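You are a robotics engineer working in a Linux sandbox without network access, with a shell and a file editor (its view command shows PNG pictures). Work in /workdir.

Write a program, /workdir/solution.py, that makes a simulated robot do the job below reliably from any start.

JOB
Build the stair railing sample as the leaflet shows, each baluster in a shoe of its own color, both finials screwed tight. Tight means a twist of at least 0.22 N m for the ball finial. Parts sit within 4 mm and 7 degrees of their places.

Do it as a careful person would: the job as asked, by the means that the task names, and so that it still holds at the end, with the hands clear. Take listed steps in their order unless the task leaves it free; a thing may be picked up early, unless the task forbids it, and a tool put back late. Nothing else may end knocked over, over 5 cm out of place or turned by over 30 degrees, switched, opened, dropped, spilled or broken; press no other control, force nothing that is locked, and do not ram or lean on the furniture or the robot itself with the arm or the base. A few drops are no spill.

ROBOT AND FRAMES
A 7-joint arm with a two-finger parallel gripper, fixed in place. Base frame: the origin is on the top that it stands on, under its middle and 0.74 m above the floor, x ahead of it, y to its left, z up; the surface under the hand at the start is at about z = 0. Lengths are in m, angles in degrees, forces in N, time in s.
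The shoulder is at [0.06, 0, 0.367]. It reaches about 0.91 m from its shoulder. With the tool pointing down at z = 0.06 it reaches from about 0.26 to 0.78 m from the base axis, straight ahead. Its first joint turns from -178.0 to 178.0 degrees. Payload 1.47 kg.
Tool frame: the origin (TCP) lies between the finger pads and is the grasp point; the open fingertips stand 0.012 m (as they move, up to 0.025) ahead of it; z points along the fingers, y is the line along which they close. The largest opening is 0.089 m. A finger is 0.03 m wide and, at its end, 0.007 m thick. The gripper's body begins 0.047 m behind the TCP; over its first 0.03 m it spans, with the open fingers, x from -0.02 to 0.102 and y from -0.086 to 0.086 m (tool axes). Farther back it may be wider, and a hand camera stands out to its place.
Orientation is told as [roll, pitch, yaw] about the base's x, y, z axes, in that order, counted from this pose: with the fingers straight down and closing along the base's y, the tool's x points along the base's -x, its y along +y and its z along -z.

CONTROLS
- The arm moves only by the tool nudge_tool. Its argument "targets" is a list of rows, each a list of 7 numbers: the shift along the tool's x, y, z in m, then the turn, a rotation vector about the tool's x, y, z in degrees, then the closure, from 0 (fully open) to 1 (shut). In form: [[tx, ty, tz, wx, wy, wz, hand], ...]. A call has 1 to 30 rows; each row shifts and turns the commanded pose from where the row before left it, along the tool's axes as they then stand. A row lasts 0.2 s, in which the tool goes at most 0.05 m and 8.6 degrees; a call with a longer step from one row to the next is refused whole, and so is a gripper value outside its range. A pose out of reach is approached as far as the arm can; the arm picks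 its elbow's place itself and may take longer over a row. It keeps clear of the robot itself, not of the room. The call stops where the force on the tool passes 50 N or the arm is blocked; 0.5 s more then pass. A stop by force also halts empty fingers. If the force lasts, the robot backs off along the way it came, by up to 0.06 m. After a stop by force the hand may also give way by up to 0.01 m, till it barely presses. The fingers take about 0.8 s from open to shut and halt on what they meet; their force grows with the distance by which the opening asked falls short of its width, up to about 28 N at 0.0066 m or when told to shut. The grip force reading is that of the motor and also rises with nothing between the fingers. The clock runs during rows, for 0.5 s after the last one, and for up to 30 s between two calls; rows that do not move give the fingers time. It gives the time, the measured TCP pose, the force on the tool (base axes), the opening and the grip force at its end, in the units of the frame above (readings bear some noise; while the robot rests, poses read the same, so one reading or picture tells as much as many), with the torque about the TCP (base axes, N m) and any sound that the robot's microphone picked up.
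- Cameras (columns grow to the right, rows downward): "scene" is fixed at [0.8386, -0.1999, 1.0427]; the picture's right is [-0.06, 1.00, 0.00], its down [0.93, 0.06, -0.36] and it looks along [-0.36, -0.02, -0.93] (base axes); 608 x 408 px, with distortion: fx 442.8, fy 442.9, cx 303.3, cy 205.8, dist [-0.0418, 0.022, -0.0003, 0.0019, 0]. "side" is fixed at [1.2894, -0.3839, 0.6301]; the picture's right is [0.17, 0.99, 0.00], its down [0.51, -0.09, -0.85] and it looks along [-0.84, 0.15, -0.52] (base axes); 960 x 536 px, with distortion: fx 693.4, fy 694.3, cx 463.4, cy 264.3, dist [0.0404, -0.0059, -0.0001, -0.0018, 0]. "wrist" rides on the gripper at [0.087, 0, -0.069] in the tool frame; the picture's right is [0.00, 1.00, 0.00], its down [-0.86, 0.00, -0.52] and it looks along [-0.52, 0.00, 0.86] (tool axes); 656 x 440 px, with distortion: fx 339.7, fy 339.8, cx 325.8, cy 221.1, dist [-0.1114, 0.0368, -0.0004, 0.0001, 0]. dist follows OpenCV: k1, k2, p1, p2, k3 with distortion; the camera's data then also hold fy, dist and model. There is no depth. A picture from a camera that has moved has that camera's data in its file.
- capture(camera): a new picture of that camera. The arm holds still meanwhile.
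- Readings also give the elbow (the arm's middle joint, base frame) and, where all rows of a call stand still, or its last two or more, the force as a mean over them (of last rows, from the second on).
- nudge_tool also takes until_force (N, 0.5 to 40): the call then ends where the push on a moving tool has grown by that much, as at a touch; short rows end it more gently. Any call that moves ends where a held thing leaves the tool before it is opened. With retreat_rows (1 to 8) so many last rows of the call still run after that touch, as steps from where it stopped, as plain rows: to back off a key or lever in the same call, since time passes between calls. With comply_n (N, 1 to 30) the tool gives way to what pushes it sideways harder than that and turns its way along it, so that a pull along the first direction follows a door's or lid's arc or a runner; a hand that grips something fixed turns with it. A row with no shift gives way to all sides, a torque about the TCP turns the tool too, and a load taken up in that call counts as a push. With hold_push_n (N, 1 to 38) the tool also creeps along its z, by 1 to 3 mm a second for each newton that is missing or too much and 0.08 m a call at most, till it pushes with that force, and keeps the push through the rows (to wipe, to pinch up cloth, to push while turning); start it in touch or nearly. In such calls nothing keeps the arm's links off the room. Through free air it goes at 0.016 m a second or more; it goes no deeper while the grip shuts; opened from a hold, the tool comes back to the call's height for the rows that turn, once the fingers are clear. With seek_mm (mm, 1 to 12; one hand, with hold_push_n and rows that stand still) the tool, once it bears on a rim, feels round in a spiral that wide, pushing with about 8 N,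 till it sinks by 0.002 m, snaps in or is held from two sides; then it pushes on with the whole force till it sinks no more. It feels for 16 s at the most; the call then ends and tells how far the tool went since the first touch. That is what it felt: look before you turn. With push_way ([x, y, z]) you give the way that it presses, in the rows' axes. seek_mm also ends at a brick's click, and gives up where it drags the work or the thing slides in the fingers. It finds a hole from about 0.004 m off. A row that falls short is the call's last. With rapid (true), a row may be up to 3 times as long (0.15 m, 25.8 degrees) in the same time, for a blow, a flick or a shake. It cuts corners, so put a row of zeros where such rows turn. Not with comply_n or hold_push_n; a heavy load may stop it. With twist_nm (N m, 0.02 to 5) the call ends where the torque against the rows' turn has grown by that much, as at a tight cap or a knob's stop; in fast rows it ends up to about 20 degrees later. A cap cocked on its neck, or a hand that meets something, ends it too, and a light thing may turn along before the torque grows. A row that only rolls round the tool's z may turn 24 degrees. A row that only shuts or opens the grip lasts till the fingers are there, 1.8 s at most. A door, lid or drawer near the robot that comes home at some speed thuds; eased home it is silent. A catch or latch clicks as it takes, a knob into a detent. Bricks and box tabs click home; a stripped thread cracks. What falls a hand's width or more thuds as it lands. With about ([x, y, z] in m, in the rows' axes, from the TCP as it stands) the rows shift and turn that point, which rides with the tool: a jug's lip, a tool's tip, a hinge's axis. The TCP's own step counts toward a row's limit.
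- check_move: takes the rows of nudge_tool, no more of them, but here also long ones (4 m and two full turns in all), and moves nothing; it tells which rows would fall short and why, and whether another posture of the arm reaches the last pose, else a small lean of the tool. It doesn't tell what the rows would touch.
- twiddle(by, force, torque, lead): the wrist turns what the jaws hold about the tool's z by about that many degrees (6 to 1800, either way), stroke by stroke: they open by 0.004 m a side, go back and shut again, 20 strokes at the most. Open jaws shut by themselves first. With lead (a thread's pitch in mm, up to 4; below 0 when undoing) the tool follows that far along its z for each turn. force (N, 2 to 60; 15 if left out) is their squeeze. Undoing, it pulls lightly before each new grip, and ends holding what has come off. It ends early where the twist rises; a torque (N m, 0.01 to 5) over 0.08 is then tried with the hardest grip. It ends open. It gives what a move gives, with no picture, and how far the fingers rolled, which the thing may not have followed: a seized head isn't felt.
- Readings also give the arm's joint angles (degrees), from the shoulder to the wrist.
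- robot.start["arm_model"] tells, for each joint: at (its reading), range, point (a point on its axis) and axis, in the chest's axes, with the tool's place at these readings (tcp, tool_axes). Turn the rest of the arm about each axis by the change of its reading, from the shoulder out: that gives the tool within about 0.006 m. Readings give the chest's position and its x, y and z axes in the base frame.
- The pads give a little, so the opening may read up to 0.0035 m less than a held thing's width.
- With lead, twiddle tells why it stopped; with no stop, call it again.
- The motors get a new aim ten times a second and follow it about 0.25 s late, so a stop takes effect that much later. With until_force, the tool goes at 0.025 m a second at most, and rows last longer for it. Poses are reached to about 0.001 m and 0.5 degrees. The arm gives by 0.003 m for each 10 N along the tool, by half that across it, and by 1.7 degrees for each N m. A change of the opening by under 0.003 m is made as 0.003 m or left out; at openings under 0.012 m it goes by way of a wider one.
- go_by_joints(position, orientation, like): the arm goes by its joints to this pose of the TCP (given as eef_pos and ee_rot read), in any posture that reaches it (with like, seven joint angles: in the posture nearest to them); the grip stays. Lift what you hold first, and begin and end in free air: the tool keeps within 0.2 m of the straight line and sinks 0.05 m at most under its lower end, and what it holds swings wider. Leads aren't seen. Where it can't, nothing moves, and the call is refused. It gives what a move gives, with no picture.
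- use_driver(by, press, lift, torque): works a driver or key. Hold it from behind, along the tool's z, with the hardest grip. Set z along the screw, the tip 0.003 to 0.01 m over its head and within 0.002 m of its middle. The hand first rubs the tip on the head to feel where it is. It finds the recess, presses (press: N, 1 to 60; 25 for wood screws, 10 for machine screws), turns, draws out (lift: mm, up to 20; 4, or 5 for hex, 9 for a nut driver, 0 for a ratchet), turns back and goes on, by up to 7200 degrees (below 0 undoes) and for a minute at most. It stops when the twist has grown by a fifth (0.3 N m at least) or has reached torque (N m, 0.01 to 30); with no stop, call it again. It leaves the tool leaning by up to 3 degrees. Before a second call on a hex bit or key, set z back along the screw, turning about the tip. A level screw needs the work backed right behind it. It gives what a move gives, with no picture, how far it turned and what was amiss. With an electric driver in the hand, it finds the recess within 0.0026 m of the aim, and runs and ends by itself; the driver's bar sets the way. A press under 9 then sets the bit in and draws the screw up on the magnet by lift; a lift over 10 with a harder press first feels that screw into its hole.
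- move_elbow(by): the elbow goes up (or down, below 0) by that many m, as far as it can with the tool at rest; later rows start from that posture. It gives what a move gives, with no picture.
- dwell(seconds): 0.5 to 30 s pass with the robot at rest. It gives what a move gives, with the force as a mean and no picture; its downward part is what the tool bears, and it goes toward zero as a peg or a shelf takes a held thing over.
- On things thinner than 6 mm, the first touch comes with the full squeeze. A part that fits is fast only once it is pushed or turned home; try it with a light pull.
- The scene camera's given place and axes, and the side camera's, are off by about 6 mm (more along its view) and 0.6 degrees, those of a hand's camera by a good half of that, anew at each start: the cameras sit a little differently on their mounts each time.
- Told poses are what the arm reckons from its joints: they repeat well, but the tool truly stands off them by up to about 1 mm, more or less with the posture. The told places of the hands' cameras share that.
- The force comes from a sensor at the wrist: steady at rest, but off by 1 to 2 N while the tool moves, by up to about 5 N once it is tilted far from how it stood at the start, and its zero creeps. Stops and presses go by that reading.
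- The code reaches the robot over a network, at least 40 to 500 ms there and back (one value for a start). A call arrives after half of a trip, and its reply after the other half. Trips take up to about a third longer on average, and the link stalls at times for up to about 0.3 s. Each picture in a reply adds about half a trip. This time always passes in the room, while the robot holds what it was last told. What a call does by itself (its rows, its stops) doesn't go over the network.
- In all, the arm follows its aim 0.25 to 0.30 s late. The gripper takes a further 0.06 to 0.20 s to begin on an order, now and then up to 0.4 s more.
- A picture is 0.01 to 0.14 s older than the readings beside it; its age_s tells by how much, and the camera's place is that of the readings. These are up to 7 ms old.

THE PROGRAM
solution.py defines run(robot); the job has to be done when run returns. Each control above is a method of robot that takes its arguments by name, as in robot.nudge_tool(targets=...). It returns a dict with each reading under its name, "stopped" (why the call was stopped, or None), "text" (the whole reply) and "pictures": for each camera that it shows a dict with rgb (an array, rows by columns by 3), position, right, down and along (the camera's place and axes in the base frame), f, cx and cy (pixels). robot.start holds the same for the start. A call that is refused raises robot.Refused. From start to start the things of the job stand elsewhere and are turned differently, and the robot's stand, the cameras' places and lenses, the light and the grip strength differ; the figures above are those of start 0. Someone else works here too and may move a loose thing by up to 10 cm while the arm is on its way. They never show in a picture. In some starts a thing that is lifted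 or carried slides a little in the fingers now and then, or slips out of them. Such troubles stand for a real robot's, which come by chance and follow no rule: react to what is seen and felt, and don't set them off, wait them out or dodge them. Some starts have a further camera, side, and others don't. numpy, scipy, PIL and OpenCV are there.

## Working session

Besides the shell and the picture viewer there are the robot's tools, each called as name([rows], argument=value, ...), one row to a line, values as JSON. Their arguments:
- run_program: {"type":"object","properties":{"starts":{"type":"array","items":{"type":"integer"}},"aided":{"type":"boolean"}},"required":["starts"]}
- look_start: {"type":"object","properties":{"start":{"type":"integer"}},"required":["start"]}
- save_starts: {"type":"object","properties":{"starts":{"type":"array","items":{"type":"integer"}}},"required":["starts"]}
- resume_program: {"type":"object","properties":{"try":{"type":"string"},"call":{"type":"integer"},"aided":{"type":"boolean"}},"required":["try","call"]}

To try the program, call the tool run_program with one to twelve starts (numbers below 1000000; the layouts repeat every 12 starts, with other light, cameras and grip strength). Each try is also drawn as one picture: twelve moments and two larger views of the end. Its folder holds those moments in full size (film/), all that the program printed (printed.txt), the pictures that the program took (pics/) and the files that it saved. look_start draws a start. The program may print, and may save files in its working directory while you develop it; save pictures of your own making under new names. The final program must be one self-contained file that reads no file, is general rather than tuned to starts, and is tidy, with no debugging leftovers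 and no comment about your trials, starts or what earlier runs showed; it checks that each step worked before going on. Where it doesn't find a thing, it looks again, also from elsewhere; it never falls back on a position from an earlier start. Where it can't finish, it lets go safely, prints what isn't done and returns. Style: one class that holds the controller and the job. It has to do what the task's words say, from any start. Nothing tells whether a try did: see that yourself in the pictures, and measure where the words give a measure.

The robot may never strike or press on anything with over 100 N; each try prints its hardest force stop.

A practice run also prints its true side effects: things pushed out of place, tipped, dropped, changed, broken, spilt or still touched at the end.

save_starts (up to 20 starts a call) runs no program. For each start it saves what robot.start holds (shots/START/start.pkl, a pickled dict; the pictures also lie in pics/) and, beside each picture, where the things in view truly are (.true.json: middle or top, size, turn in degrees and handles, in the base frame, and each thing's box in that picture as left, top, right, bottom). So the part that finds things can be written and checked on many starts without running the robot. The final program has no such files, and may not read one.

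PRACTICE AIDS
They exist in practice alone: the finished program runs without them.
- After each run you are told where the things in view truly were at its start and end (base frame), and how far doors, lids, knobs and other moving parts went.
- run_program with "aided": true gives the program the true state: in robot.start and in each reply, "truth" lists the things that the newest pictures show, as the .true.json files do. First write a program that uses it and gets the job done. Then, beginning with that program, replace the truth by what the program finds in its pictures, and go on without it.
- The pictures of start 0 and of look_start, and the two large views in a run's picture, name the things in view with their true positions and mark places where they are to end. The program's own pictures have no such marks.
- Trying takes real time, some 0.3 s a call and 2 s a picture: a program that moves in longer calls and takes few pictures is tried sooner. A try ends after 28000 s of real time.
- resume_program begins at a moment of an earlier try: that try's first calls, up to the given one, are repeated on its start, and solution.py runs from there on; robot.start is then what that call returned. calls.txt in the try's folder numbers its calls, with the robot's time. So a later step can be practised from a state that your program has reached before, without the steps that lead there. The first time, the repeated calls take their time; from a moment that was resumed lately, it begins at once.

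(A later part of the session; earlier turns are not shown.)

```bash
cd /workdir/dev && cat parts/40_plan* parts/50_vision*
```

```text
# ---------------------------------------------------------------- grips and ways

def shoe_grips():
    """Grips on two of a shoe's straight sides; the more of a side the pads cover, the better."""
    pitch, depth, across = grid(np.arange(-176, 181, 8), np.arange(-0.006, 0.0121, 0.001), [-0.008, 0, 0.008]).T
    grips = shift(z=0.00625) @ DOWN @ turn(1, pitch) @ shift(across, 0, depth - fingertip(SHOE_WIDTH))
    side = carry(inv(grips), grid(np.linspace(-0.014, 0.014, 15), [0], np.linspace(0.0005, 0.012, 12)))
    covered = ((np.abs(side[..., 0]) < 0.0155) & (side[..., 2] < fingertip(SHOE_WIDTH))).mean(1)
    good = covered > 0.2
    return grips[good], 4 * (1 - covered[good]), pitch[good]


def bar_grips():
    """Grips on a baluster's plain upper end, from which the hand camera can sight along the bar."""
    pitch, along, depth = grid(np.arange(-40, 41, 5), [0.052, 0.058, 0.064], np.arange(-0.004, 0.0141, 0.002)).T
    grips = shift(z=along) @ turn(1, -90) @ turn(1, -pitch) @ shift(z=depth - fingertip(BAR_WIDTH))
    cost = np.abs(pitch - 25) / 15 + 3 * (pitch < 15) + 100 * np.abs(along - 0.058) + 150 * (0.014 - depth)
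    return grips, cost, pitch


def rail_grips():
    pitch, along = grid(np.arange(-40, 41, 10), [0, -0.015, 0.015, -0.03, 0.03]).T
    lowest = 0.005 + 0.0155 * np.abs(np.sin(np.radians(pitch)))
    grips = shift(along, 0, lowest) @ DOWN @ turn(1, pitch) @ shift(z=-fingertip(RAIL_WIDTH))
    return grips, np.abs(pitch) / 20 + 60 * np.abs(along), pitch + along


def finial_grips(pitches):
    pitch, depth = grid(pitches, np.arange(0.006, 0.0231, 0.002)).T
    grips = shift(z=BALL_CENTRE - 0.004 * (pitch != 0)) @ DOWN @ turn(1, pitch) @ shift(z=depth - fingertip(0.036))
    return grips, 150 * (0.023 - depth), pitch


def rest_grips():
    pitch, along, side = grid(np.arange(-45, 46, 15), np.arange(-0.104, 0.105, 0.013), [-0.055, 0.055]).T
    lowest = np.where(np.abs(np.abs(along) - 0.05) < 0.02, 0.006, 0.003) + 0.0155 * np.abs(np.sin(np.radians(pitch)))
    grips = shift(along, side, lowest) @ DOWN @ turn(1, pitch) @ shift(z=-fingertip(0.014))
    return grips, 500 * lowest + 30 * np.abs(along), np.arange(len(grips))


# For each kind: its width between the fingers, and how far above its place it is lined up.
WIDTH = {"shoe": SHOE_WIDTH, "twisted": BAR_WIDTH, "knuckle": BAR_WIDTH, "rail": RAIL_WIDTH, "finial": 0.036,
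         "rest": 0.014}
RISE = {"shoe": 0.015, "twisted": 0.05, "knuckle": 0.05, "rail": 0.05, "finial": 0.025}
PLAY = 0.016


def backed_off(tools, distances):
    """For each tool pose, the poses that lie these distances behind it."""
    return tools[..., None, :, :] @ shift(z=-np.asarray(distances))


def empty_path(tools):
    """The open hand's way out from a grip."""
    return backed_off(tools, [0, 0.025, 0.05, 0.075])


def loaded_path(tools, rise):
    """The hand's way out from a grip with the thing: up, then back."""
    return np.concatenate([tools[..., None, :, :], backed_off(shift(z=rise) @ tools, [0, 0.03, 0.06])], -3)


def ways(paths, things, load, keep=30):
    """Postures in which the arm runs freely along each path of tool poses.

    Returns the path's index, the posture at the path's end, and a cost for cramped postures.
    """
    index, joints = postures(paths[:, 0])
    cost = np.zeros(len(index))
    for step in range(paths.shape[1]):
        if not len(index):
            break
        joints, there = follow(joints, paths[index, step], 4 if step else 1)
        links = forward(joints)[1]
        room, margin = arm_clearance(links, things, load), np.degrees(joint_margin(joints))
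        agility = np.linalg.svd(jacobian(links), compute_uv=False)[:, -1]
        cost = np.maximum(cost, 100 * np.maximum(0.04 - room, 0) + np.maximum(25 - margin, 0) / 8
                          + 0.15 / np.maximum(agility, 1e-3))
        good = np.flatnonzero(there & (room > 0.008) & (margin > 5) & (agility > 0.02))
        if not step:
            good = good[np.lexsort((cost[good], index[good]))]
            good = good[np.arange(len(good)) - np.searchsorted(index[good], index[good]) < keep]
        index, joints, cost = index[good], joints[good], cost[good]
    return index, joints, cost


def travel(a, b):
    """Cost of going between postures."""
    return norm((a - b) * [1, 1, 0.8, 0.8, 0.5, 0.5, 0.3], axis=-1)


def route(start, goal, room, rng):
    """Postures between which straight joint moves keep clear; room(postures) gives the clearance."""
    ends = np.array([start, goal])
    spare = np.minimum(room(ends) - 0.002, 0.7 * room(ends))

    def clear(joints):
        return room(joints) > np.minimum(0.025, (spare + 0.06 * travel(joints[:, None], ends)).min(1))

    def passable(a, b):
        line = np.linspace(a, b, 2 + int(np.abs(a - b).max() / 0.012))
        return clear(line[::8]).all() and clear(line).all()

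    if passable(start, goal):
        return [goal]
    nodes, lifted, blocked, passed = [ends], ends, {(0, 1), (1, 0)}, set()
    for _ in range(5):
        lifted = follow(lifted, shift(z=0.05) @ forward(lifted)[0])[0]
        nodes.append(lifted[clear(lifted) & (joint_margin(lifted) > 0.05)])
    for spread in (0.2, 0.4, 0.7, 1.0, 1.4):
        guesses = start + rng.random((400, 1)) * (goal - start) + spread * rng.normal(size=(400, 7))
        guesses = guesses[joint_margin(guesses) > 0.1]
        nodes.append(guesses[room(guesses) > 0.03][:80])
        points = np.vstack(nodes)
        lengths = travel(points[:, None], points) + 0.25 + 0.5 * forward(points)[0][:, 2, 3]
        lengths[tuple(np.array(list(blocked)).T)] = np.inf
        for _ in range(250):
            before = dijkstra(lengths, indices=0, return_predecessors=True)[1]
            hops = [(before[1], 1)]
            while hops[0][0] > 0:
                hops.insert(0, (before[hops[0][0]], hops[0][0]))
            if hops[0][0] < 0:
                break
            for a, b in hops:
                if (a, b) not in passed and not passable(points[a], points[b]):
                    blocked |= {(a, b), (b, a)}
                    lengths[a, b] = lengths[b, a] = np.inf
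                    break
                passed.add((a, b))
            else:
                return [points[b] for _, b in hops]
    return None


def near_chord(start, goal):
    """Whether the tool stays near the straight line in a straight joint move."""
    track = forward(np.linspace(start, goal, 13))[0][:, :3, 3]
    bulge = norm(track - np.linspace(track[0], track[-1], 13), axis=1).max()
    return bulge < 0.1 and track[:, 2].min() > track[[0, -1], 2].min() - 0.025 and np.abs(goal - start).max() < 2

# ---------------------------------------------------------------- what the things look like

def loft(rings, sides=4, x=0.0, y=0.0):
    """A surface through rings (half length, half width, height[, twist]) listed up the outside."""
    rings = np.array([(*ring, 0)[:4] for ring in rings], float)
    angle = (np.arange(sides + 1) + 0.5) * 2 * np.pi / sides
    corners = np.c_[np.cos(angle), np.sin(angle)] * (np.sqrt(2) if sides == 4 else 1)
    return carry(shift(x, y, rings[:, 2]) @ turn(2, rings[:, 3]),
                 np.dstack([corners * rings[:, None, :2], np.zeros((len(rings), sides + 1))]))


def even(*rings):
    """Rings as long as they are wide, from (half width, height) in mm."""
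    return [(half / 1000, half / 1000, z / 1000, *wind) for half, z, *wind in rings]


def rounded(half_x, half_y, z, radius, angles):
    return [(half_x - radius * (1 - np.cos(a)), half_y - radius * (1 - np.cos(a)), z + radius * np.sin(a))
            for a in np.radians(angles)]


def sampled(colored, plain, spacing):
    """Edge points with the normals of both faces, points of the colored faces, and all triangles.

    The spacing (mm, for each axis) is wider along a long thing, so that its ends count as much as its sides.
    """
    edges, triangles = [], []
    for mesh in colored + plain:
        a, b, c, d = mesh[:-1, :-1], mesh[:-1, 1:], mesh[1:, 1:], mesh[1:, :-1]
        normals = unit(np.cross(c - a, d - b))
        triangles.append(np.concatenate([np.stack(t, 2).reshape(-1, 3, 3) for t in ((a, b, c), (a, c, d))]))
        for crease in ((a[1:], b[1:], normals[:-1], normals[1:]), (a, d, np.roll(normals, 1, 1), normals)):
            for start, end, one, other in np.stack(crease, 2).reshape(-1, 4, 3):
                count = int(np.ceil(norm(1000 * (end - start) / spacing) - 0.3)) if one @ other < 0.9995 else 0
                edges += [(start + (end - start) * (k + 1) / (count + 1), one, other) for k in range(count)]
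    rng = np.random.default_rng(0)
    skin = np.concatenate(triangles[:len(colored)])
    areas = np.cross(skin[:, 1] - skin[:, 0], skin[:, 2] - skin[:, 0])
    picks = rng.choice(len(skin), 160, p=norm(areas, axis=1) / norm(areas, axis=1).sum())
    faces = np.einsum("nk,nkd->nd", rng.dirichlet([2, 2, 2], len(picks)), skin[picks])
    return SimpleNamespace(edges=rng.permutation(np.array(edges)), faces=np.stack([faces, unit(areas[picks])], 1),
                           triangles=np.concatenate(triangles))


def build_shapes():
    arc = np.linspace(0, 90, 5)
    slab = [(0.175, 0.055, 0.004)] + rounded(0.175, 0.055, 0.025, 0.005, arc) + [(0.17, 0.02, TREAD_TOP)]
    pockets = [loft(even((27, 30), (15.5, 30), (15.5, 27), (6.6, 27), (6.6, 10)), x=x) for x in POCKETS.values()]
    posts = [loft(rings, sides, x) for x in (-POST_X, POST_X) for rings, sides in (
        (even((20, 65), (20, 155), (19, 156), (0, 156)), 4), (even((4, 156), (4, 194)), 16))]
    shoe = even((6.6, 0), (15, 0), (15, 12.5), (10.5, 20), (8.5, 20), (6.6, 18), (6.6, 0), (15, 0))
    twisted = even((0, -78, -180), (6, -78, -180), *[(6, z, 4.5 * z) for z in np.arange(-40, 41, 2.5)],
                   (6, 78, 180), (0, 78, 180))
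    half = [(11.5, 4.5), (6.5, 12.5), (8.2, 15), (8.2, 19), (6, 22), (6, 78), (0, 78)]
    knuckle = even(*[(w, -z) for w, z in half[::-1]], *half)
    rail = ([(0.165, 0, 0)] + rounded(0.17, 0.024, 0.005, 0.005, arc - 90)
            + rounded(0.17, 0.024, 0.023, 0.005, arc) + [(0.165, 0.006, RAIL_HEIGHT)])
    bores = [loft(even((7, 28), (4.6, 28), (4.6, 0), (7, 0)), 12, x) for x in (-POST_X, POST_X)]
    ball = [(18 * np.cos(a), 29 + 18 * np.sin(a)) for a in np.radians(np.linspace(-54, 90, 13))]
    finial = even((0, 0), (17, 0), (17, 10.5), *ball)
    battens = [loft([(0.1, 0.007, 0), (0.1, 0.007, 0.011), (0.1, 0, 0.011)], y=y) for y in (-0.055, 0.055)]
    ties = [loft([(0.006, 0.048, 0), (0.006, 0.048, 0.004), (0, 0.048, 0.004)], x=x) for x in (-0.05, 0.05)]
    board = carry(shift(0, -0.029, 0.1325) @ turn(0, 63),
                  loft([(0.21, 0.1485, -0.003), (0.21, 0.1485, 0), (0.19, 0.13, 0)]))
    top = loft([(*TABLE_HALF, -0.002), (*TABLE_HALF, 0), (*(TABLE_HALF - 0.1), 0)])
    return {"tread": sampled([loft(slab)], pockets + posts, 5), "shoe": sampled([loft(shoe)], [], 2.5),
            "twisted": sampled([loft(twisted)], [], (1.6, 1.6, 4)),
            "knuckle": sampled([loft(knuckle)], [], (1.6, 1.6, 4)),
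            "rail": sampled([loft(rail)], bores, (14, 2, 3)), "finial": sampled([loft(finial, 24)], [], 5),
            "rest": sampled(battens + ties, [], (7, 4, 4)), "leaflet": sampled([board], [], 15),
            "table": sampled([top], [], 20)}


SHAPES = build_shapes()

# How each thing can lie on a flat top, the degrees through which its heading ranges, and how unusual that is.
RESTING = {
    "leaflet": [(shift(), 70, 0)], "tread": [(shift(), 180, 0)], "rest": [(shift(), 180, 0)],
    "rail": [(shift(), 180, 0)],
    "shoe": [(shift(), 90, 0), (shift(z=SHOE_HEIGHT) @ turn(0, 180), 90, 0.15),
             (shift(0, 0.008, 0.015) @ turn(0, 90), 360, 0.15)],
    "twisted": [(shift(z=0.018) @ turn(0, 90), 180, 0), (shift(z=0.0085) @ turn(0, 90), 180, 0.1)],
    "knuckle": [(shift(z=0.018) @ turn(0, 90), 180, 0), (shift(z=0.0115) @ turn(0, 90), 180, 0.1)],
    "finial": [(shift(0, 0.024, 0.017) @ turn(0, 88), 360, 0), (shift(), 1, 0.05)],
}


# ---------------------------------------------------------------- pictures

def tints(rgb, cast=None):
    """Log red/green, log green/blue and log brightness, counted from the grey of the table."""
    light = np.log(cv2.GaussianBlur(rgb.astype(np.float32), (0, 0), 0.7) + 6)
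    tint = np.dstack([light[..., 0] - light[..., 1], light[..., 1] - light[..., 2], light.mean(2)])
    pixels = cv2.blur(tint, (9, 9))[::4, ::4].reshape(-1, 3)
    pixels = pixels[pixels[:, 2] > np.median(pixels[:, 2]) - 0.45]
    warmth = pixels[:, 0] + pixels[:, 1]
    grey = np.median(pixels[warmth < np.percentile(warmth, 20)], 0)
    if cast is not None:
        grey[:2] = cast
    return tint - grey, grey[:2]


def ramp(value, low, high):
    return np.clip((value - low) / (high - low), 0, 1)


def color_map(view, name):
    """How much each pixel looks like this thing, from 0 to 1."""
    color = name.split()[0] if name.split()[0] in COLORS + ("table", "leaflet") else "wood"
    if color not in view.colors:
        view.colors[color] = color_share(view.tint, color)
    return view.colors[color]


def color_share(tint, color):
    red, yellow, light = np.moveaxis(tint, 2, 0)
    strength, hue = np.hypot(red, yellow), np.degrees(np.arctan2(yellow, red))
    vivid = ramp(strength, 0.2, 0.32)
    if color == "black":
        return ramp(light, -0.45, -0.9) * ramp(strength, 0.3, 0.2)
    if color == "silver":
        ground = cv2.morphologyEx(cv2.blur(light, (5, 5)), cv2.MORPH_OPEN, np.ones((45, 45)))
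        return ramp(strength, 0.22, 0.12) * ramp(light, -0.8, -0.5) * (0.45 + 0.55 * ramp(light - ground, 0.08, 0.25))
    if color == "gold":
        return vivid * ramp(hue, 60, 68)
    if color == "copper":
        return vivid * ramp(hue, 49, 43)
    if color == "table":
        return ramp(red + yellow, 0.15, 0.07) * ramp(np.abs(light), 0.6, 0.4)
    if color == "leaflet":
        print_marks = ramp(np.abs(light - cv2.blur(light, (5, 5))), 0.025, 0.06)
        return np.maximum(ramp(cv2.blur(print_marks, (11, 11)), 0.05, 0.3) * ramp(light, -0.3, 0), ramp(light, 0.2, 0.5))
    return ramp(strength, 0.16, 0.28) * ramp(hue, 42, 47) * ramp(hue, 68, 62)


def make_view(picture, blockers, mount=np.eye(4), cast=None):
    """A picture with its camera, its edge maps, and a mask without the robot (spheres in the base frame)."""
    rgb = cv2.GaussianBlur(picture["rgb"].astype(np.float32), (0, 0), 0.6)
    dx, dy = (cv2.Sobel(rgb, cv2.CV_32F, *order, scale=1 / 8) for order in ((1, 0), (0, 1)))
    xx, xy, yy = (dx * dx).mean(2), (dx * dy).mean(2), (dy * dy).mean(2)
    view = SimpleNamespace(
        rgb=rgb, grain=cv2.GaussianBlur(np.dstack([xx - yy, 2 * xy]) / (xx + yy + 12)[..., None], (0, 0), 0.8),
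        camera=pose(np.array([picture[axis] for axis in ("right", "down", "along")]).T, picture["position"]) @ mount,
        focal=np.array([picture["f"], picture.get("fy", picture["f"])]), colors={},
        centre=np.array([picture["cx"], picture["cy"]]), dist=picture.get("dist", [0] * 5),
< truncated lines 287-292 >
... radius * unit(grid(*[[-1, -0.4, 0.4, 1]] * 3)))
            cv2.fillConvexPoly(view.open, cv2.convexHull(np.int32(ball)), 0)
    view.open = cv2.erode(view.open, np.ones((7, 7), np.uint8))
    return view


def project(view, points, camera=None):
    camera = view.camera if camera is None else camera
    local = (points - camera[:3, 3]) @ camera[:3, :3]
    depth = np.maximum(local[..., 2], 1e-4)
    x, y = np.clip(local[..., 0] / depth, -1.6, 1.6), np.clip(local[..., 1] / depth, -1.6, 1.6)
    k1, k2, p1, p2, k3 = view.dist
    r2 = x * x + y * y
    stretch = 1 + r2 * (k1 + r2 * (k2 + r2 * k3)) + 2 * (p1 * y + p2 * x)
    return np.stack([x * stretch + p2 * r2, y * stretch + p1 * r2], -1) * view.focal + view.centre


def read(image, pixels):
    return image[np.clip(pixels[..., 1] + 0.5, 0, image.shape[0] - 1).astype(int),
                 np.clip(pixels[..., 0] + 0.5, 0, image.shape[1] - 1).astype(int)]


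def hidden(eyes, points, solids):
    """Whether a solid stands between eye and point."""
    points, eyes = np.broadcast_arrays(points, eyes)
    starts, ways = np.float32(points.reshape(-1, 3).T), np.float32((eyes - points).reshape(-1, 3).T)
    blocked = np.zeros(starts.shape[1], bool)
    for frame, half, radius in zip(np.float32(solids[0]), np.float32(solids[1]), np.float32(solids[2])):
        pace = 1 / (frame[:3, :3].T @ ways + 1e-9)
        middle, spread = frame[:3, :3].T @ (frame[:3, 3:] - starts) * pace, (half + 0.8 * radius)[:, None] * abs(pace)
        enter, leave = (middle - spread).max(0), (middle + spread).min(0)
        blocked |= (enter < leave) & (enter > 0.01) & (enter < 1)
    return blocked.reshape(points.shape[:-1])


def self_hidden(shape, eye, points):
    """Whether a thing's own surface hides points of it, all in its frame."""
    corner, one, other = shape.triangles[:, 0], *np.moveaxis(shape.triangles[:, 1:] - shape.triangles[:, :1], 1, 0)
    rays, start = unit(points - eye), eye - corner
    scale = rays @ np.cross(other, one).T
    scale[np.abs(scale) < 1e-14] = 1e-14
    u, v = rays @ np.cross(other, start).T / scale, rays @ np.cross(start, one).T / scale
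    reach = (other * np.cross(start, one)).sum(1) / scale
    short = (reach > 0) & (reach < norm(points - eye, axis=1)[:, None] - 0.004)
    return ((u > 0) & (v > 0) & (u + v < 1) & short).any(1)


def outline(edges, eyes):
    """For each eye: which edges show, which of them are silhouettes, and the way across each."""
    point, one, other = edges[:, 0], edges[:, 1], edges[:, 2]
    sight = unit(eyes[..., None, :] - point)
    front, behind = dot(sight, one) > 0, dot(sight, other) > 0
    sharp, outward = dot(one, other) < 0.9, one + other
    across = np.cross(np.where(sharp[:, None], np.cross(one, other), np.cross(sight, outward)), sight)
    across = unit(across) * np.where(dot(across, outward) < 0, -1, 1)[..., None]
    return (front != behind) | (sharp & front), front != behind, across


def thinned(shape, count):
    """The shape with so few samples that about this many edge points show at once."""
    showing = outline(shape.edges, np.array([0.11, 0.23, 0.4]))[0].mean()
    return SimpleNamespace(edges=shape.edges[:int(count / showing)], faces=shape.faces[:count])


def evidence(view, name, frames, shape, solids):
    """For each pose: sums and counts for edges that agree, color inside, color outside and edges in view."""
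    color, eyes = color_map(view, name), carry(inv(frames), view.camera[None, :3, 3])[:, 0]
    shown, rim, across = outline(shape.edges, eyes)
    points, faces = carry(frames, shape.edges[:, 0]), carry(frames, shape.faces[:, 0])
    at, spots = project(view, points), project(view, faces)
    normal = unit(project(view, carry(frames, shape.edges[:, 0] + 1e-4 * across)) - at)
    facing = dot(eyes[:, None] - shape.faces[:, 0], shape.faces[:, 1]) > 0
    seen, lit = shown * read(view.open, at), facing * read(view.open, spots)
    if solids is not None:
        seen = seen * ~hidden(view.camera[:3, 3], points, solids)
        lit = lit * ~hidden(view.camera[:3, 3], faces, solids)
    grain, (nx, ny) = read(view.grain, at), np.moveaxis(normal, -1, 0)
    aligned = grain[..., 0] * (nx * nx - ny * ny) + grain[..., 1] * 2 * nx * ny
    return np.array([((weights * values).sum(1), weights.sum(1)) for weights, values in (
        (seen, aligned), (lit, read(color, spots)), (seen * rim, read(color, at + 4 * normal)), (shown, seen))])


def likeness(views, name, frames, shapes, solids=None):
    """How well a thing in each of these poses explains the pictures: about 1.5 if it does, 0 if not at all."""
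    sums, share = np.zeros((4, 2, len(frames))), np.zeros(len(frames))
    for view, shape in zip(views, shapes):
        size, middles = np.array(view.open.shape[::-1]), frames[:, :3, 3]
        inside = np.flatnonzero((np.abs(project(view, middles) - size / 2) < 0.75 * size).all(1))
        for part in np.array_split(inside, len(inside) // 500 + 1):
            found = evidence(view, name, frames[part], shape, solids)
            sums[..., part] += found / np.maximum(norm(middles[part] - view.camera[:3, 3], axis=1), 0.2) ** 2
            share[part] = np.maximum(share[part], found[3, 0] / (found[3, 1] + 1))
    edges, inner, outer, _ = sums[:, 0] / (sums[:, 1] + 5)
    return (1.5 * edges + inner - 0.7 * outer) * np.minimum(share / 0.7, 1)


def search(score, spots, lying, step, degrees):
    """The pose that scores best, from each way of lying at each spot, narrowed down in rounds."""
    places, lying = np.repeat(spots, len(lying), 0), np.tile(lying, (len(spots), 1, 1))
    scores = score(pose(None, places) @ lying, 30)
    rng = np.random.default_rng(0)
    for keep, reach in ((150, 0.5), (40, 0.35), (20, 0.2), (10, 0.1)):
        best = np.repeat(np.argsort(-scores)[:keep], 10)
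        jitter = reach * rng.normal(size=(len(best), 3)) * (np.arange(len(best)) % 10 > 0)[:, None]
        places, lying = places[best] + jitter * [step, step, 0], turn(2, degrees * jitter[:, 2]) @ lying[best]
        scores = score(pose(None, places) @ lying, 100)
    best = np.argmax(scores)
    return pose(None, places[best]) @ lying[best]


def find_table(views):
    """The table's frame, with y towards the wall: grey ends at its front and ends, and goes on at its back."""
    half_x, half_y = TABLE_HALF
    rim = np.array([(x, -half_y, 0, 0, -1, 0) for x in np.linspace(-0.55, 0.55, 12)]
                   + [(side * half_x, y, 0, side, 0, 0) for side in (-1, 1) for y in np.linspace(-0.3, 0.2, 6)])
    back = np.array([(x, half_y + 0.06, 0) for x in np.linspace(-0.55, 0.55, 12)])

    def score(frames, count):
        total = 0
        for view in views:
            grey = (color_map(view, "table") - 0.5) * view.open
            for width in (0.05,) if count < 50 else (0.008, 0.025, 0.06):
                inner, outer = (read(grey, project(view, carry(frames, rim[:, :3] + way * rim[:, 3:])))
                                for way in (-width, width))
                total = total + np.minimum(inner, -outer).sum(1) + 0.3 * (inner - outer).sum(1)
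            total = total + 0.3 * read(grey, project(view, carry(frames, back))).sum(1)
        return total

    spots = np.c_[grid(*[np.arange(-0.7, 0.71, 0.05)] * 2), np.zeros(29 * 29)]
    return search(score, spots, turn(2, np.arange(0, 360, 6)), 0.05, 6)


def edge_offsets(view, at, normal, reach):
    """How far along its normal each point lies from a strong edge nearby, and that edge's weight."""
    steps = np.arange(-reach - 1, reach + 1.01, 0.25)
    lines = np.float32([(at + side * normal[:, ::-1] * [-1, 1])[:, None] + steps[:, None] * normal[:, None]
                        for side in (-0.7, 0, 0.7)])
    profile = np.mean([cv2.remap(view.rgb, line[..., 0], line[..., 1], cv2.INTER_CUBIC) for line in lines], 0)
    slope, steps = norm(profile[:, 4:] - profile[:, :-4], axis=2), steps[3:-3]
    before, here, after = slope[:, :-2], slope[:, 1:-1], slope[:, 2:]
    peaks = np.where((here >= before) & (here >= after), here, 0)
    best = np.arange(len(at)), (np.sqrt(peaks) * np.exp(-0.5 * (steps / reach) ** 2)).argmax(1)
    bend = np.minimum(before[best] - 2 * here[best] + after[best], -1e-6)
    return steps[best[1]] + 0.25 * np.clip(0.5 * (before[best] - after[best]) / bend, -1, 1), ramp(peaks[best], 3, 15)


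def fit(views, name, frame, about, slack, solids, mount_slack=np.zeros(6), reaches=(5, 3, 2, 1.5, 1.5)):
    """Lays a thing's edges on those in the pictures.

    The thing may shift along and turn about the axes of `about` by some `slack`, and the camera
    on its mount by some `mount_slack`. Returns the thing's pose and the mount's correction.
    """
    shape, scale, values = SHAPES[kind_of(name)], np.r_[slack, mount_slack], np.zeros(12)

    def poses(values):
        return about @ twist(values[:6] * scale[:6]) @ inv(about) @ frame, twist(values[6:] * scale[6:])

    for reach in reaches:
        now, mount = poses(values)
        rows, offsets, weights = [np.eye(12)], [-values], [np.ones(12)]
        for view in views:
            camera = view.camera @ mount
            eye = carry(inv(now), camera[None, :3, 3])[0]
            shown, _, across = outline(shape.edges, eye)
            points, across = shape.edges[shown, 0], across[shown]
            at = project(view, carry(now, points), camera)
            normal = unit(project(view, carry(now, points + 1e-4 * across), camera) - at)
            good = (read(view.open, at + reach * normal) * read(view.open, at - reach * normal) > 0)
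            good &= ~hidden(camera[:3, 3], carry(now, points), solids) & ~self_hidden(shape, eye, points)
            if not good.any():
                continue
            points, at, normal = points[good], at[good], normal[good]
            moved = [poses(values + 1e-3 * change) for change in np.eye(12)]
            rows.append(np.stack([((project(view, carry(thing, points), view.camera @ seat) - at) * normal).sum(1)
                                  for thing, seat in moved], 1) * 1e3)
            offset, weight = edge_offsets(view, at, normal, reach)
            offsets.append(offset)
            weights.append(weight)
        rows, offsets, weights = np.vstack(rows), np.concatenate(offsets), np.concatenate(weights)
        change = np.zeros(12)
        for tolerance in reach * np.array([1, 0.6, 0.4, 0.3, 0.3]):
            trust = weights / (1 + ((offsets - rows @ change) / tolerance) ** 2)
            trust[:12] = 1
            change = np.linalg.solve(rows.T * trust @ rows, rows.T * trust @ offsets)
        values = values + change
    return poses(values)


# For each kind: the spacing of the search, the height of its colored middle, and that patch's radius.
SEARCH = {"leaflet": (0.02, 0.13, 0.1), "tread": (0.012, 0.03, 0.045),
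          "rail": (0.012, 0.025, 0.02), "rest": (0.008, 0.01, 0.065), "twisted": (0.006, 0.018, 0.006),
          "knuckle": (0.006, 0.018, 0.008), "shoe": (0.005, 0.012, 0.012), "finial": (0.006, 0.018, 0.014)}
# How far a fit may shift and turn a thing that lies on a top, is held, or is seen from close by.
ON_TOP = np.array([0.004, 0.004, 0, 0, 0, 0.06])
IN_HAND = np.array([0.002, 0.0005, 0.002, 0.005, 0.03, 0.005])
CLOSE_BY = np.array([0.003, 0.003, 0.001, 0.003, 0.003, 0.02])


def middle_of(name, frame):
    return pose(None, carry(frame, SOLIDS[kind_of(name)][:1, :3])[0])


def match(views, name, frame, solids):
    """The likeness of a thing in one pose, without the parts that it hides itself."""
    shape, shapes = SHAPES[kind_of(name)], []
    for view in views:
        eye = carry(inv(frame), view.camera[None, :3, 3])[0]
        edges = shape.edges[outline(shape.edges, eye)[0]]
        shapes.append(SimpleNamespace(edges=edges[~self_hidden(shape, eye, edges[:, 0])],
                                      faces=shape.faces[~self_hidden(shape, eye, shape.faces[:, 0])]))
    return likeness(views, name, frame[None], shapes, solids)[0]


def uncovered(view, solids):
    """The view without the parts that these solids cover."""
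    mask = view.open.copy()
    for frame, half, radius in zip(*solids):
        corners = carry(frame, grid(*[np.linspace(-1, 1, 4)] * 3) * (half + 0.8 * radius))
        corners = corners[(corners - view.camera[:3, 3]) @ view.camera[:3, 2] > 0.03]
        if len(corners):
            cv2.fillConvexPoly(mask, cv2.convexHull(np.int32(project(view, corners))), 0)
    return SimpleNamespace(**{**vars(view), "open": mask})


def detect(views, name, spots, solids, restings):
    """Seeks a thing, lying in one of these ways, at the spots that show its color. Returns likeness and pose."""
    kind, masked = kind_of(name), [uncovered(view, solids) for view in views]
    step, height, radius = SEARCH[kind]
    patch = np.c_[radius * grid(*[np.linspace(-0.8, 0.8, 5)] * 2), np.full(25, height)]
    if len(spots) > 300:
        colored, seen = np.zeros((2, len(spots)))
        for view in masked:
            pixels = project(view, spots[:, None] + patch)
            shown = read(view.open, pixels)
            colored, seen = colored + (read(color_map(view, name), pixels) * shown).sum(1), seen + shown.sum(1)
        share = colored / (seen + 5)
        spots = spots[np.argsort(-share)[:min((share > 0.1).sum(), 1500 if kind == "shoe" else 500)]]
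    else:
        masked = views
    shapes = {count: [thinned(SHAPES[kind], count)] * len(views) for count in (30, 100)}
    degrees = min(np.degrees(1.3 * step / np.abs(shapes[30][0].faces[:, 0]).max()), 20)
    core = thing_spheres(kind, np.eye(4))

    def score(frames, count):
        if count == 30:
            return likeness(masked, name, frames, shapes[count])
        return likeness(views, name, frames, shapes[count], solids) - (clearance(frames, core, solids, 0) < -0.005)

    found = [(0, None)]
    for resting, span, doubt in restings if len(spots) else ():
        frame = search(score, spots, turn(2, np.arange(-span / 2, span / 2, degrees)) @ resting, step, degrees)
        frame = fit(views, name, frame, middle_of(name, frame), ON_TOP * step / 0.006, solids)[0]
        found.append((match(views, name, frame, solids) - doubt, frame))
    return max(found, key=lambda one: one[0])


def detect_held(view, name, frame, tool, solids):
    """Seeks a held thing where it may have slid or swung between the fingers. Returns likeness and pose."""
    plane, shapes = tool @ turn(0, -90), {count: [thinned(SHAPES[kind_of(name)], count)] for count in (30, 100)}
    spots = np.c_[grid(*[np.arange(-0.015, 0.0151, 0.0015)] * 2), np.zeros(21 * 21)]

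    def score(frames, count):
        moved = norm(frames[:, :3, 3], axis=1) + 0.03 * np.abs(frames[:, 0, 1])
        return likeness([view], name, plane @ frames @ inv(plane) @ frame, shapes[count], solids) - 8 * moved

    frame = plane @ search(score, spots, turn(2, np.arange(-30, 31, 3)), 0.0015, 3) @ inv(plane) @ frame
    frame = fit([view], name, frame, tool, IN_HAND, solids)[0]
    return match([view], name, frame, solids), frame
```

```bash
cd /workdir/dev && cat parts/60_control* parts/70_handle* parts/99_run*
```

```text
# ---------------------------------------------------------------- the controller and the job

SHOES, BARS = [f"{color} shoe" for color in COLORS], [f"{color} bar" for color in COLORS]
FINIALS = ["first finial", "second finial"]
SURE = 1.0


class RailingBuilder:
    """Keeps track of the things, drives the arm among them, and builds the railing step by step.

    A step that does not work raises RuntimeError; the job then looks again and repeats it.
    """

    def __init__(self, robot):
        self.robot = robot
        self.rng = np.random.default_rng(0)
        self.things = {"stand": np.eye(4)}
        self.placed = []
        self.held, self.hold = None, None
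        self.closure = 0.0
        self.mount, self.mount_doubt, self.cast = np.eye(4), 0.005, None
        self.note(robot.start)
        self.view = self.wrist_view(robot.start["pictures"]["wrist"])
        self.eye = inv(self.tool) @ self.view.camera

    # ------------------------------------------------------------ moving

    def note(self, reply):
        self.reply, self.opening = reply, reply["opening"]
        self.tool = pose(Rotation.from_euler("xyz", reply["ee_rot"], degrees=True).as_matrix() @ DOWN[:3, :3],
                         reply["eef_pos"])
        self.joints = np.radians(reply["joint angles"])
        return reply["stopped"]

    def nudge(self, rows, **options):
        return self.note(self.robot.nudge_tool(
            targets=[[*map(float, row), float(self.closure)] for row in rows], **options))

    def glide(self, *targets, pace=0.02, **options):
        """Straight moves of the tool through these poses. Returns why the arm stopped, if it did."""
        rows, here = [], self.tool
        for target in targets:
            distance, angle = gap(here, target)
            count = int(max(distance / pace, angle / (250 * pace))) + 1
            frames = [blend(here, target, k / count) for k in range(count + 1)]
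            rows += [untwist(inv(a) @ b) * [1, 1, 1, *[180 / np.pi] * 3] for a, b in zip(frames, frames[1:])]
            here = target
        rows += [] if options else [np.zeros(6)]
        for start in range(0, len(rows), 30):
            stopped = self.nudge(rows[start:start + 30], **options)
            if stopped:
                return stopped
        return None

    def set_opening(self, opening):
        closure = float(np.clip(1 - opening / FULL_OPENING, 0, 1))
        if abs(closure - self.closure) > 0.005:
            self.closure = closure
            self.nudge([np.zeros(6)])

    def others(self, *names):
        return {name: frame for name, frame in self.things.items() if name not in names}

    def load(self):
        """The spheres of the hand and of what it holds."""
        hand = hand_spheres(self.opening)
        return np.vstack([hand, thing_spheres(kind_of(self.held), self.hold)]) if self.held else hand

    def go(self, goal):
        """Goes to a posture by a clear way, and keeps what it holds over the table where it can."""
        load, solids, table = self.load(), solids_of(self.things), inv(self.things["table"])

        def room(joints, over_table):
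            tools, links = forward(joints)
            least = np.minimum(clearance(tools, load, solids), arm_clearance(links, self.things, load))
            least = np.minimum(least, 0.45 * (tools[:, 2, :3] @ load[:, :3].T + tools[:, 2, 3:] - load[:, 3]).min(1))
            inside = (TABLE_HALF - np.abs((table @ tools)[:, :2, 3])).min(1)
            return np.minimum(least, inside) if over_table else least

        for over_table in (True, False) if self.held else (False,):
            stops = route(self.joints, goal, lambda joints: room(joints, over_table), self.rng)
            if stops:
                break
        else:
            raise RuntimeError("no clear way")
        for start, end in zip([self.joints] + stops, stops):
            if self.swing(start, end):
                raise RuntimeError("the arm was stopped on its way")
        self.nudge([np.zeros(6)])

    def swing(self, start, end):
        """A straight joint move, in halves where it is too curved for one call. Returns why it stopped."""
        tool, middle = forward(end)[0], (start + end) / 2
        if near_chord(start, end):
            angles = Rotation.from_matrix(tool[:3, :3] @ DOWN[:3, :3].T).as_euler("xyz", degrees=True)
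            try:
                return self.note(self.robot.go_by_joints(
                    position=tool[:3, 3].tolist(), orientation=angles.tolist(), like=np.degrees(end).tolist()))
            except self.robot.Refused:
                if np.abs(end - start).max() < 0.25:
                    return self.glide(forward(middle)[0], tool)
        return self.swing(start, middle) or self.swing(middle, end)

    # ------------------------------------------------------------ seeing

    def hand_outline(self, margin):
        hand = hand_spheres(self.opening)
        return np.c_[carry(self.tool, hand[:, :3]), hand[:, 3] + margin]

    def wrist_view(self, picture):
        return make_view(picture, self.hand_outline(self.mount_doubt), self.mount, self.cast)

    def room_view(self, picture):
        links = forward(self.joints)[1]
        arm = [(*carry(links[int(link)], np.array([middle]))[0], radius) for link, *middle, radius in ARM]
        return make_view(picture, np.vstack([self.hand_outline(0.01), arm, thing_spheres("stand", np.eye(4))]))

    def capture(self):
        self.view = self.wrist_view(self.robot.capture(camera="wrist")["pictures"]["wrist"])
        return self.view

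    def screens(self, *names):
        """The solids that may hide these things."""
        things = self.others("table", *names)
        if self.held and self.held not in names:
            things[self.held] = self.tool @ self.hold
        return solids_of(things)

    def in_sight(self, cameras, points, solids):
        """Which points each of these places of the hand camera would show."""
        frame = cv2.erode(self.view.open, np.ones((41, 41), np.uint8))
        sight = points - cameras[:, None, :3, 3]
        pixels = project(self.view, carry(inv(cameras), points), np.eye(4))
        return ((read(frame, pixels) > 0) & (dot(sight, sight) < 0.56 ** 2) & (unit(sight)[..., 2] < -0.55)
                & ~hidden(cameras[:, None, :3, 3], points, solids))

    def look(self, points, weights, distance, names=(), unlike=()):
        """Takes a picture from a place nearby that shows the most of these points, unlike earlier views."""
        count = 500
        targets = points[self.rng.choice(len(points), count, p=weights / weights.sum())]
        if np.ptp(points, axis=0).max() < distance:
            targets[:] = np.average(points, 0, weights)
        azimuth, roll = self.rng.uniform(0, 360, (2, count))
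        cameras = (pose(None, targets) @ turn(2, azimuth) @ turn(1, 180 - self.rng.uniform(0, 45, count))
                   @ turn(2, roll) @ turn(0, -6) @ shift(z=-distance * self.rng.uniform(0.9, 1.2, count)))
        tools = cameras @ inv(self.eye)
        free = clearance(tools, self.load(), solids_of(self.things)) > 0.025
        cameras, tools = cameras[free], tools[free]
        shown = self.in_sight(cameras, points, self.screens(*names)) @ weights
        cost = 12 * (1 - shown / max(shown.max(), 1e-9))
        for view in unlike:
            cost += 2 * np.maximum(np.einsum("nij,ij->n", cameras[:, :3, :3], view.camera[:3, :3]) - 1, 0)
        for batch in np.array_split(np.argsort(cost), 4):
            index, joints, strain = ways(tools[batch, None], self.things, self.load(), 100)
            if len(index):
                self.go(joints[np.argmin(cost[batch[index]] + strain + 1.5 * travel(joints, self.joints))])
                return self.capture()
        raise RuntimeError("no place to look from")

    def spots(self, step, margin, *names):
        """Places on the table, this far from its edges, where nothing else is known to be."""
        cells = grid(*[np.arange(margin - half, half - margin, step) for half in TABLE_HALF])
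        spots = carry(self.things["table"], np.c_[cells, np.zeros(len(cells))])
        for box in zip(*solids_of(self.others("table", "rest", *names))):
            spots = spots[box_distance(spots + [0, 0, 0.012], *box) > 0.006]
        return spots

    def recognize(self, name, views, near=None, radius=0.0):
        """Seeks a thing in pictures, if asked only near a place. Notes it if it is surely there."""
        spots = self.spots(SEARCH[kind_of(name)][0], 0.03, name)
        if near is not None:
            spots = spots[norm(spots[:, :2] - near[:2], axis=1) < radius]
        score, frame = detect(views, name, spots, self.screens(name), self.things["table"])
        if score > SURE:
            self.things[name] = frame
        return score > SURE

    def refit(self, name, frame, slack, about=None):
        """Fits a thing to the latest picture. Returns its likeness and its pose."""
        about, solids = middle_of(name, frame) if about is None else about, self.screens(name)
        frame = fit([self.view], name, frame, about, slack, solids, reaches=(8, 5, 3, 2, 1.5, 1.5))[0]
        return match([self.view], name, frame, solids), frame

    def check_hold(self):
        """Makes sure that the thing is still in the hand, and sees how it sits there."""
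        name = self.held
        if self.opening < WIDTH[kind_of(name)] - 0.006:
            raise RuntimeError(f"the {name} slipped out of the fingers")
        self.capture()
        slack = [0.002, 0.0005, 0.002, 0.005, 0.03, 0.005]
        score, frame = self.refit(name, self.tool @ self.hold, slack, self.tool)
        self.trace("hold", score, untwist(inv(self.tool) @ frame @ inv(self.hold)))

    # ------------------------------------------------------------ taking and putting

    def rate(self, name, frames, grips, families, rise, taking):
        """The cost of each grip on a thing that stands at each frame, and the posture to come from."""
        kind, things = kind_of(name), self.others(name)
        solids, tools = solids_of(things), frames[:, None] @ grips
        shut, parted = hand_spheres(WIDTH[kind]), hand_spheres(WIDTH[kind] + PLAY)
        room = np.where(tools[..., 2, 2] < 0.05, 0.02, 0)

        def narrow(paths, spheres):
            room[room > 0.0015] = np.minimum(
                room[room > 0.0015], clearance(paths[room > 0.0015], spheres, solids, 0.02).min(1))

        narrow(tools[:, :, None], shut)
        narrow(empty_path(tools), parted)
        narrow(loaded_path(tools, rise)[:, :, 1:], shut)
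        narrow(loaded_path(tools, rise)[:, :, 2:] @ inv(grips)[:, None], thing_spheres(kind, np.eye(4)))
        rows, columns = np.nonzero(room > 0.0015)
        costs, postures = np.full(room.shape, np.inf), np.zeros(room.shape + (7,))
        if len(rows):
            _, first, group = np.unique(np.c_[rows, families[columns]], axis=0, return_index=True, return_inverse=True)
            chosen = tools[rows[first], columns[first]]
            legs = empty_path(chosen), loaded_path(chosen, rise)
            load = np.vstack([shut, thing_spheres(kind, inv(grips[0]))]) if len(grips) == 1 else shut
            index, joints, strain = ways(np.concatenate(legs[::-1] if taking else legs, 1), things, load, 12)
            strain = strain + 0.5 * travel(joints, self.joints)
            order = np.argsort(-strain)
            best, ends = np.full(len(first), np.inf), np.zeros((len(first), 7))
            best[index[order]], ends[index[order]] = strain[order], joints[order]
            costs[rows, columns] = best[group.ravel()] + 0.004 / room[rows, columns]
            postures[rows, columns] = ends[group.ravel()]
        return costs, postures

    def choose_grip(self, name, grips, targets):
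        """The cost, the grip and the first posture for bringing a thing to one of the targets."""
        (grips, costs, families), kind = grips, kind_of(name)
        hand = hand_spheres(WIDTH[kind])
        costs = costs + 1e3 * (clearance(grips, hand[hand[:, 3] > 0.01], solids_of({name: np.eye(4)})) < 0.002)
        keep = np.argsort(costs)[:(costs < 1e3).sum()]
        taking, postures = self.rate(name, variants(name, self.things[name]), grips[keep], families[keep], 0.015, True)
        good = np.isfinite(taking).any(0)
        if not good.any():
            return np.inf, None, None
        keep, taking, postures = keep[good], taking[:, good], postures[:, good]
        giving = self.rate(name, variants(name, targets), grips[keep], families[keep], RISE[kind], False)[0]
        total = taking + giving.min(0) + costs[keep]
        way, grip = np.unravel_index(np.argmin(total), total.shape)
        self.trace("grip", name, total[way, grip], families[keep[grip]], costs[keep[grip]], taking[way, grip])
        return total[way, grip], SYMMETRIES[kind][way] @ grips[keep[grip]], postures[way, grip]

    def settle(self, target):
        """Brings the tool to a pose nearby, as exactly as the arm can."""
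        for share in (1, 0.7, 0.6):
            distance, angle = gap(self.tool, target)
            if (distance > 0.0005 or angle > 0.3) and self.glide(blend(self.tool, target, share), pace=0.015):
                raise RuntimeError("the arm was stopped")
        if gap(self.tool, target)[0] > 0.003:
            raise RuntimeError("the arm fell short")

    def grasp(self, name, grip, posture):
        """Goes to a thing, sees that it is still there, and grips it."""
        width = WIDTH[kind_of(name)]
        self.set_opening(width + PLAY)
        self.go(posture)
        self.glide(self.things[name] @ grip @ shift(z=-0.06))
        self.capture()
        score, frame = self.refit(name, self.things[name], ON_TOP)
        self.trace("seen", score, untwist(inv(self.things[name]) @ frame))
        self.things[name] = frame
        self.settle(frame @ grip @ shift(z=-0.025))
        if self.glide(frame @ grip, pace=0.005, until_force=6):
            raise RuntimeError(f"the hand met something on its way to the {name}")
        self.nudge([np.zeros(6)])
        self.set_opening(0)
        if abs(self.opening - width + 0.002) > 0.005:
            raise RuntimeError(f"the fingers did not close on the {name}")

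    def take(self, name, grip, posture):
        self.grasp(name, grip, posture)
        self.capture()
        hold = inv(self.tool) @ self.refit(name, self.things.pop(name), ON_TOP / 2)[1]
        self.trace("gripped", untwist(hold @ grip))
        self.held, self.hold = name, hold
        self.glide(*loaded_path(self.tool, 0.015)[1::2], pace=0.01)
        self.check_hold()

    def bring(self, targets):
        """Carries what is held to just above the best of these targets, and returns that target."""
        rise, targets = RISE[kind_of(self.held)], variants(self.held, targets)
        costs, postures = self.rate(self.held, targets, inv(self.hold)[None], np.zeros(1), rise, False)
        best = np.argmin(costs)
        if np.isinf(costs[best, 0]):
            raise RuntimeError(f"the {self.held} cannot be put down as it is held")
        self.go(postures[best, 0])
        self.check_hold()
        self.settle(shift(z=rise) @ targets[best] @ inv(self.hold))
        return targets[best]

    def let_go(self):
        name, frame = self.held, self.tool @ self.hold
        self.set_opening(WIDTH[kind_of(name)] + PLAY)
        self.held, self.things[name] = None, frame
        self.glide(self.tool @ shift(z=-0.075), pace=0.01)

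    # ------------------------------------------------------------ sliding

    def slides(self, name, riders, moves):
        """The frames along those of these moves (x, y, degrees) that meet nothing and end on the table."""
        start, steps = self.things[name], moves[:, None] * np.linspace(0, 1, 7)[:, None]
        frames = start @ shift(steps[..., 0], steps[..., 1]) @ turn(2, steps[..., 2])
        spheres = np.vstack([thing_spheres(kind_of(part), inv(start) @ self.things[part]) for part in [name, *riders]])
        room = clearance(frames, spheres, solids_of(self.others("table", name, *riders)))
        ends = carry(inv(self.things["table"]) @ frames[:, -1], spheres[:, :3])
        on_table = (np.abs(ends[..., :2]) < TABLE_HALF - 0.02).all((1, 2))
        return frames[(room.min(1) > np.minimum(room[:, 0] - 0.002, 0.012)) & on_table]

    def slide_grip(self, name, riders, frames, grips):
        """The cost, the grip and the first posture for dragging a thing through these frames."""
        (grips, costs, _), kind = grips, kind_of(name)
        hand, grips = hand_spheres(WIDTH[kind] + PLAY), (SYMMETRIES[kind][:, None] @ grips).reshape(-1, 4, 4)
        entry = empty_path(frames[0] @ grips)
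        paths = np.concatenate([empty_path(frames[-1] @ grips)[:, ::-1], frames[-2:0:-1] @ grips[:, None], entry], 1)
        room = np.minimum(clearance(paths, hand, solids_of(self.others(name, *riders))).min(1),
                          clearance(entry, hand, solids_of(self.things)).min(1))
        free = np.flatnonzero(room > 0.0015)
        index, joints, strain = ways(paths[free], self.things, hand, 12)
        if not len(index):
            return np.inf, None, None
        total = (np.resize(costs, len(grips)) + 0.004 / room)[free[index]] + strain + 0.5 * travel(joints, self.joints)
        best = np.argmin(total)
        return total[best], grips[free[index[best]]], joints[best]

    def plan_rest(self, bars):
        """A way to slide the rest after which the first of the bars on it is easy to take, and the others too."""
        steps, start = np.arange(-0.15, 0.151, 0.03), self.things["rest"]
        paths = self.slides("rest", bars, grid(steps, steps, np.arange(-90, 91, 15)))
        costs = np.array([np.dot(gap(start, path[-1]), [0.4, 0.0005]) for path in paths])
        hand, solids = hand_spheres(BAR_WIDTH + PLAY), solids_of(self.others("table", "rest", *bars))
        for bar, weight in zip(bars, (2, 0.5, 0.5, 0.5)):
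            grips = inv(start) @ self.things[bar] @ SYMMETRIES["twisted"] @ shift(z=0.058) @ turn(1, -115)
            tools = paths[:, -1:] @ grips[np.argsort(grips[:, 2, 2])[:2]]
            reach = norm(carry(tools, -WRIST_TO_TCP[None] * EZ)[..., 0, :] - SHOULDER, axis=-1)
            room = clearance(empty_path(tools)[:, :, ::3], hand[hand[:, 3] > 0.01], solids).min(2)
            costs += weight * (np.maximum(reach, 0.6) + 0.1 * (room < 0.012)).min(1)
        for path in paths[np.argsort(costs)[:40]]:
            cost, grip, posture = self.slide_grip("rest", bars, path, rest_grips())
            self.trace("slide", untwist(inv(start) @ path[-1]), 0., cost)
            if cost < 16:
                return path, grip, posture
        raise RuntimeError("the rest cannot be drawn near")

    def slide(self, name, riders, frames, grip, posture):
        """Drags a thing, with what lies on it, through these frames."""
        self.grasp(name, grip, posture)
        start = self.tool
        stopped = self.glide(*frames[1:] @ inv(frames[0]) @ start, pace=0.01, until_force=15)
        self.nudge([np.zeros(6)])
        for part in [name, *riders]:
            self.things[part] = self.tool @ inv(start) @ self.things[part]
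        self.set_opening(WIDTH[kind_of(name)] + PLAY)
        self.glide(empty_path(self.tool)[-1], pace=0.01)
        self.trace("slid", stopped)

    def trace(self, *values):
        pass


def run(robot):
    RailingBuilder(robot).build()
```

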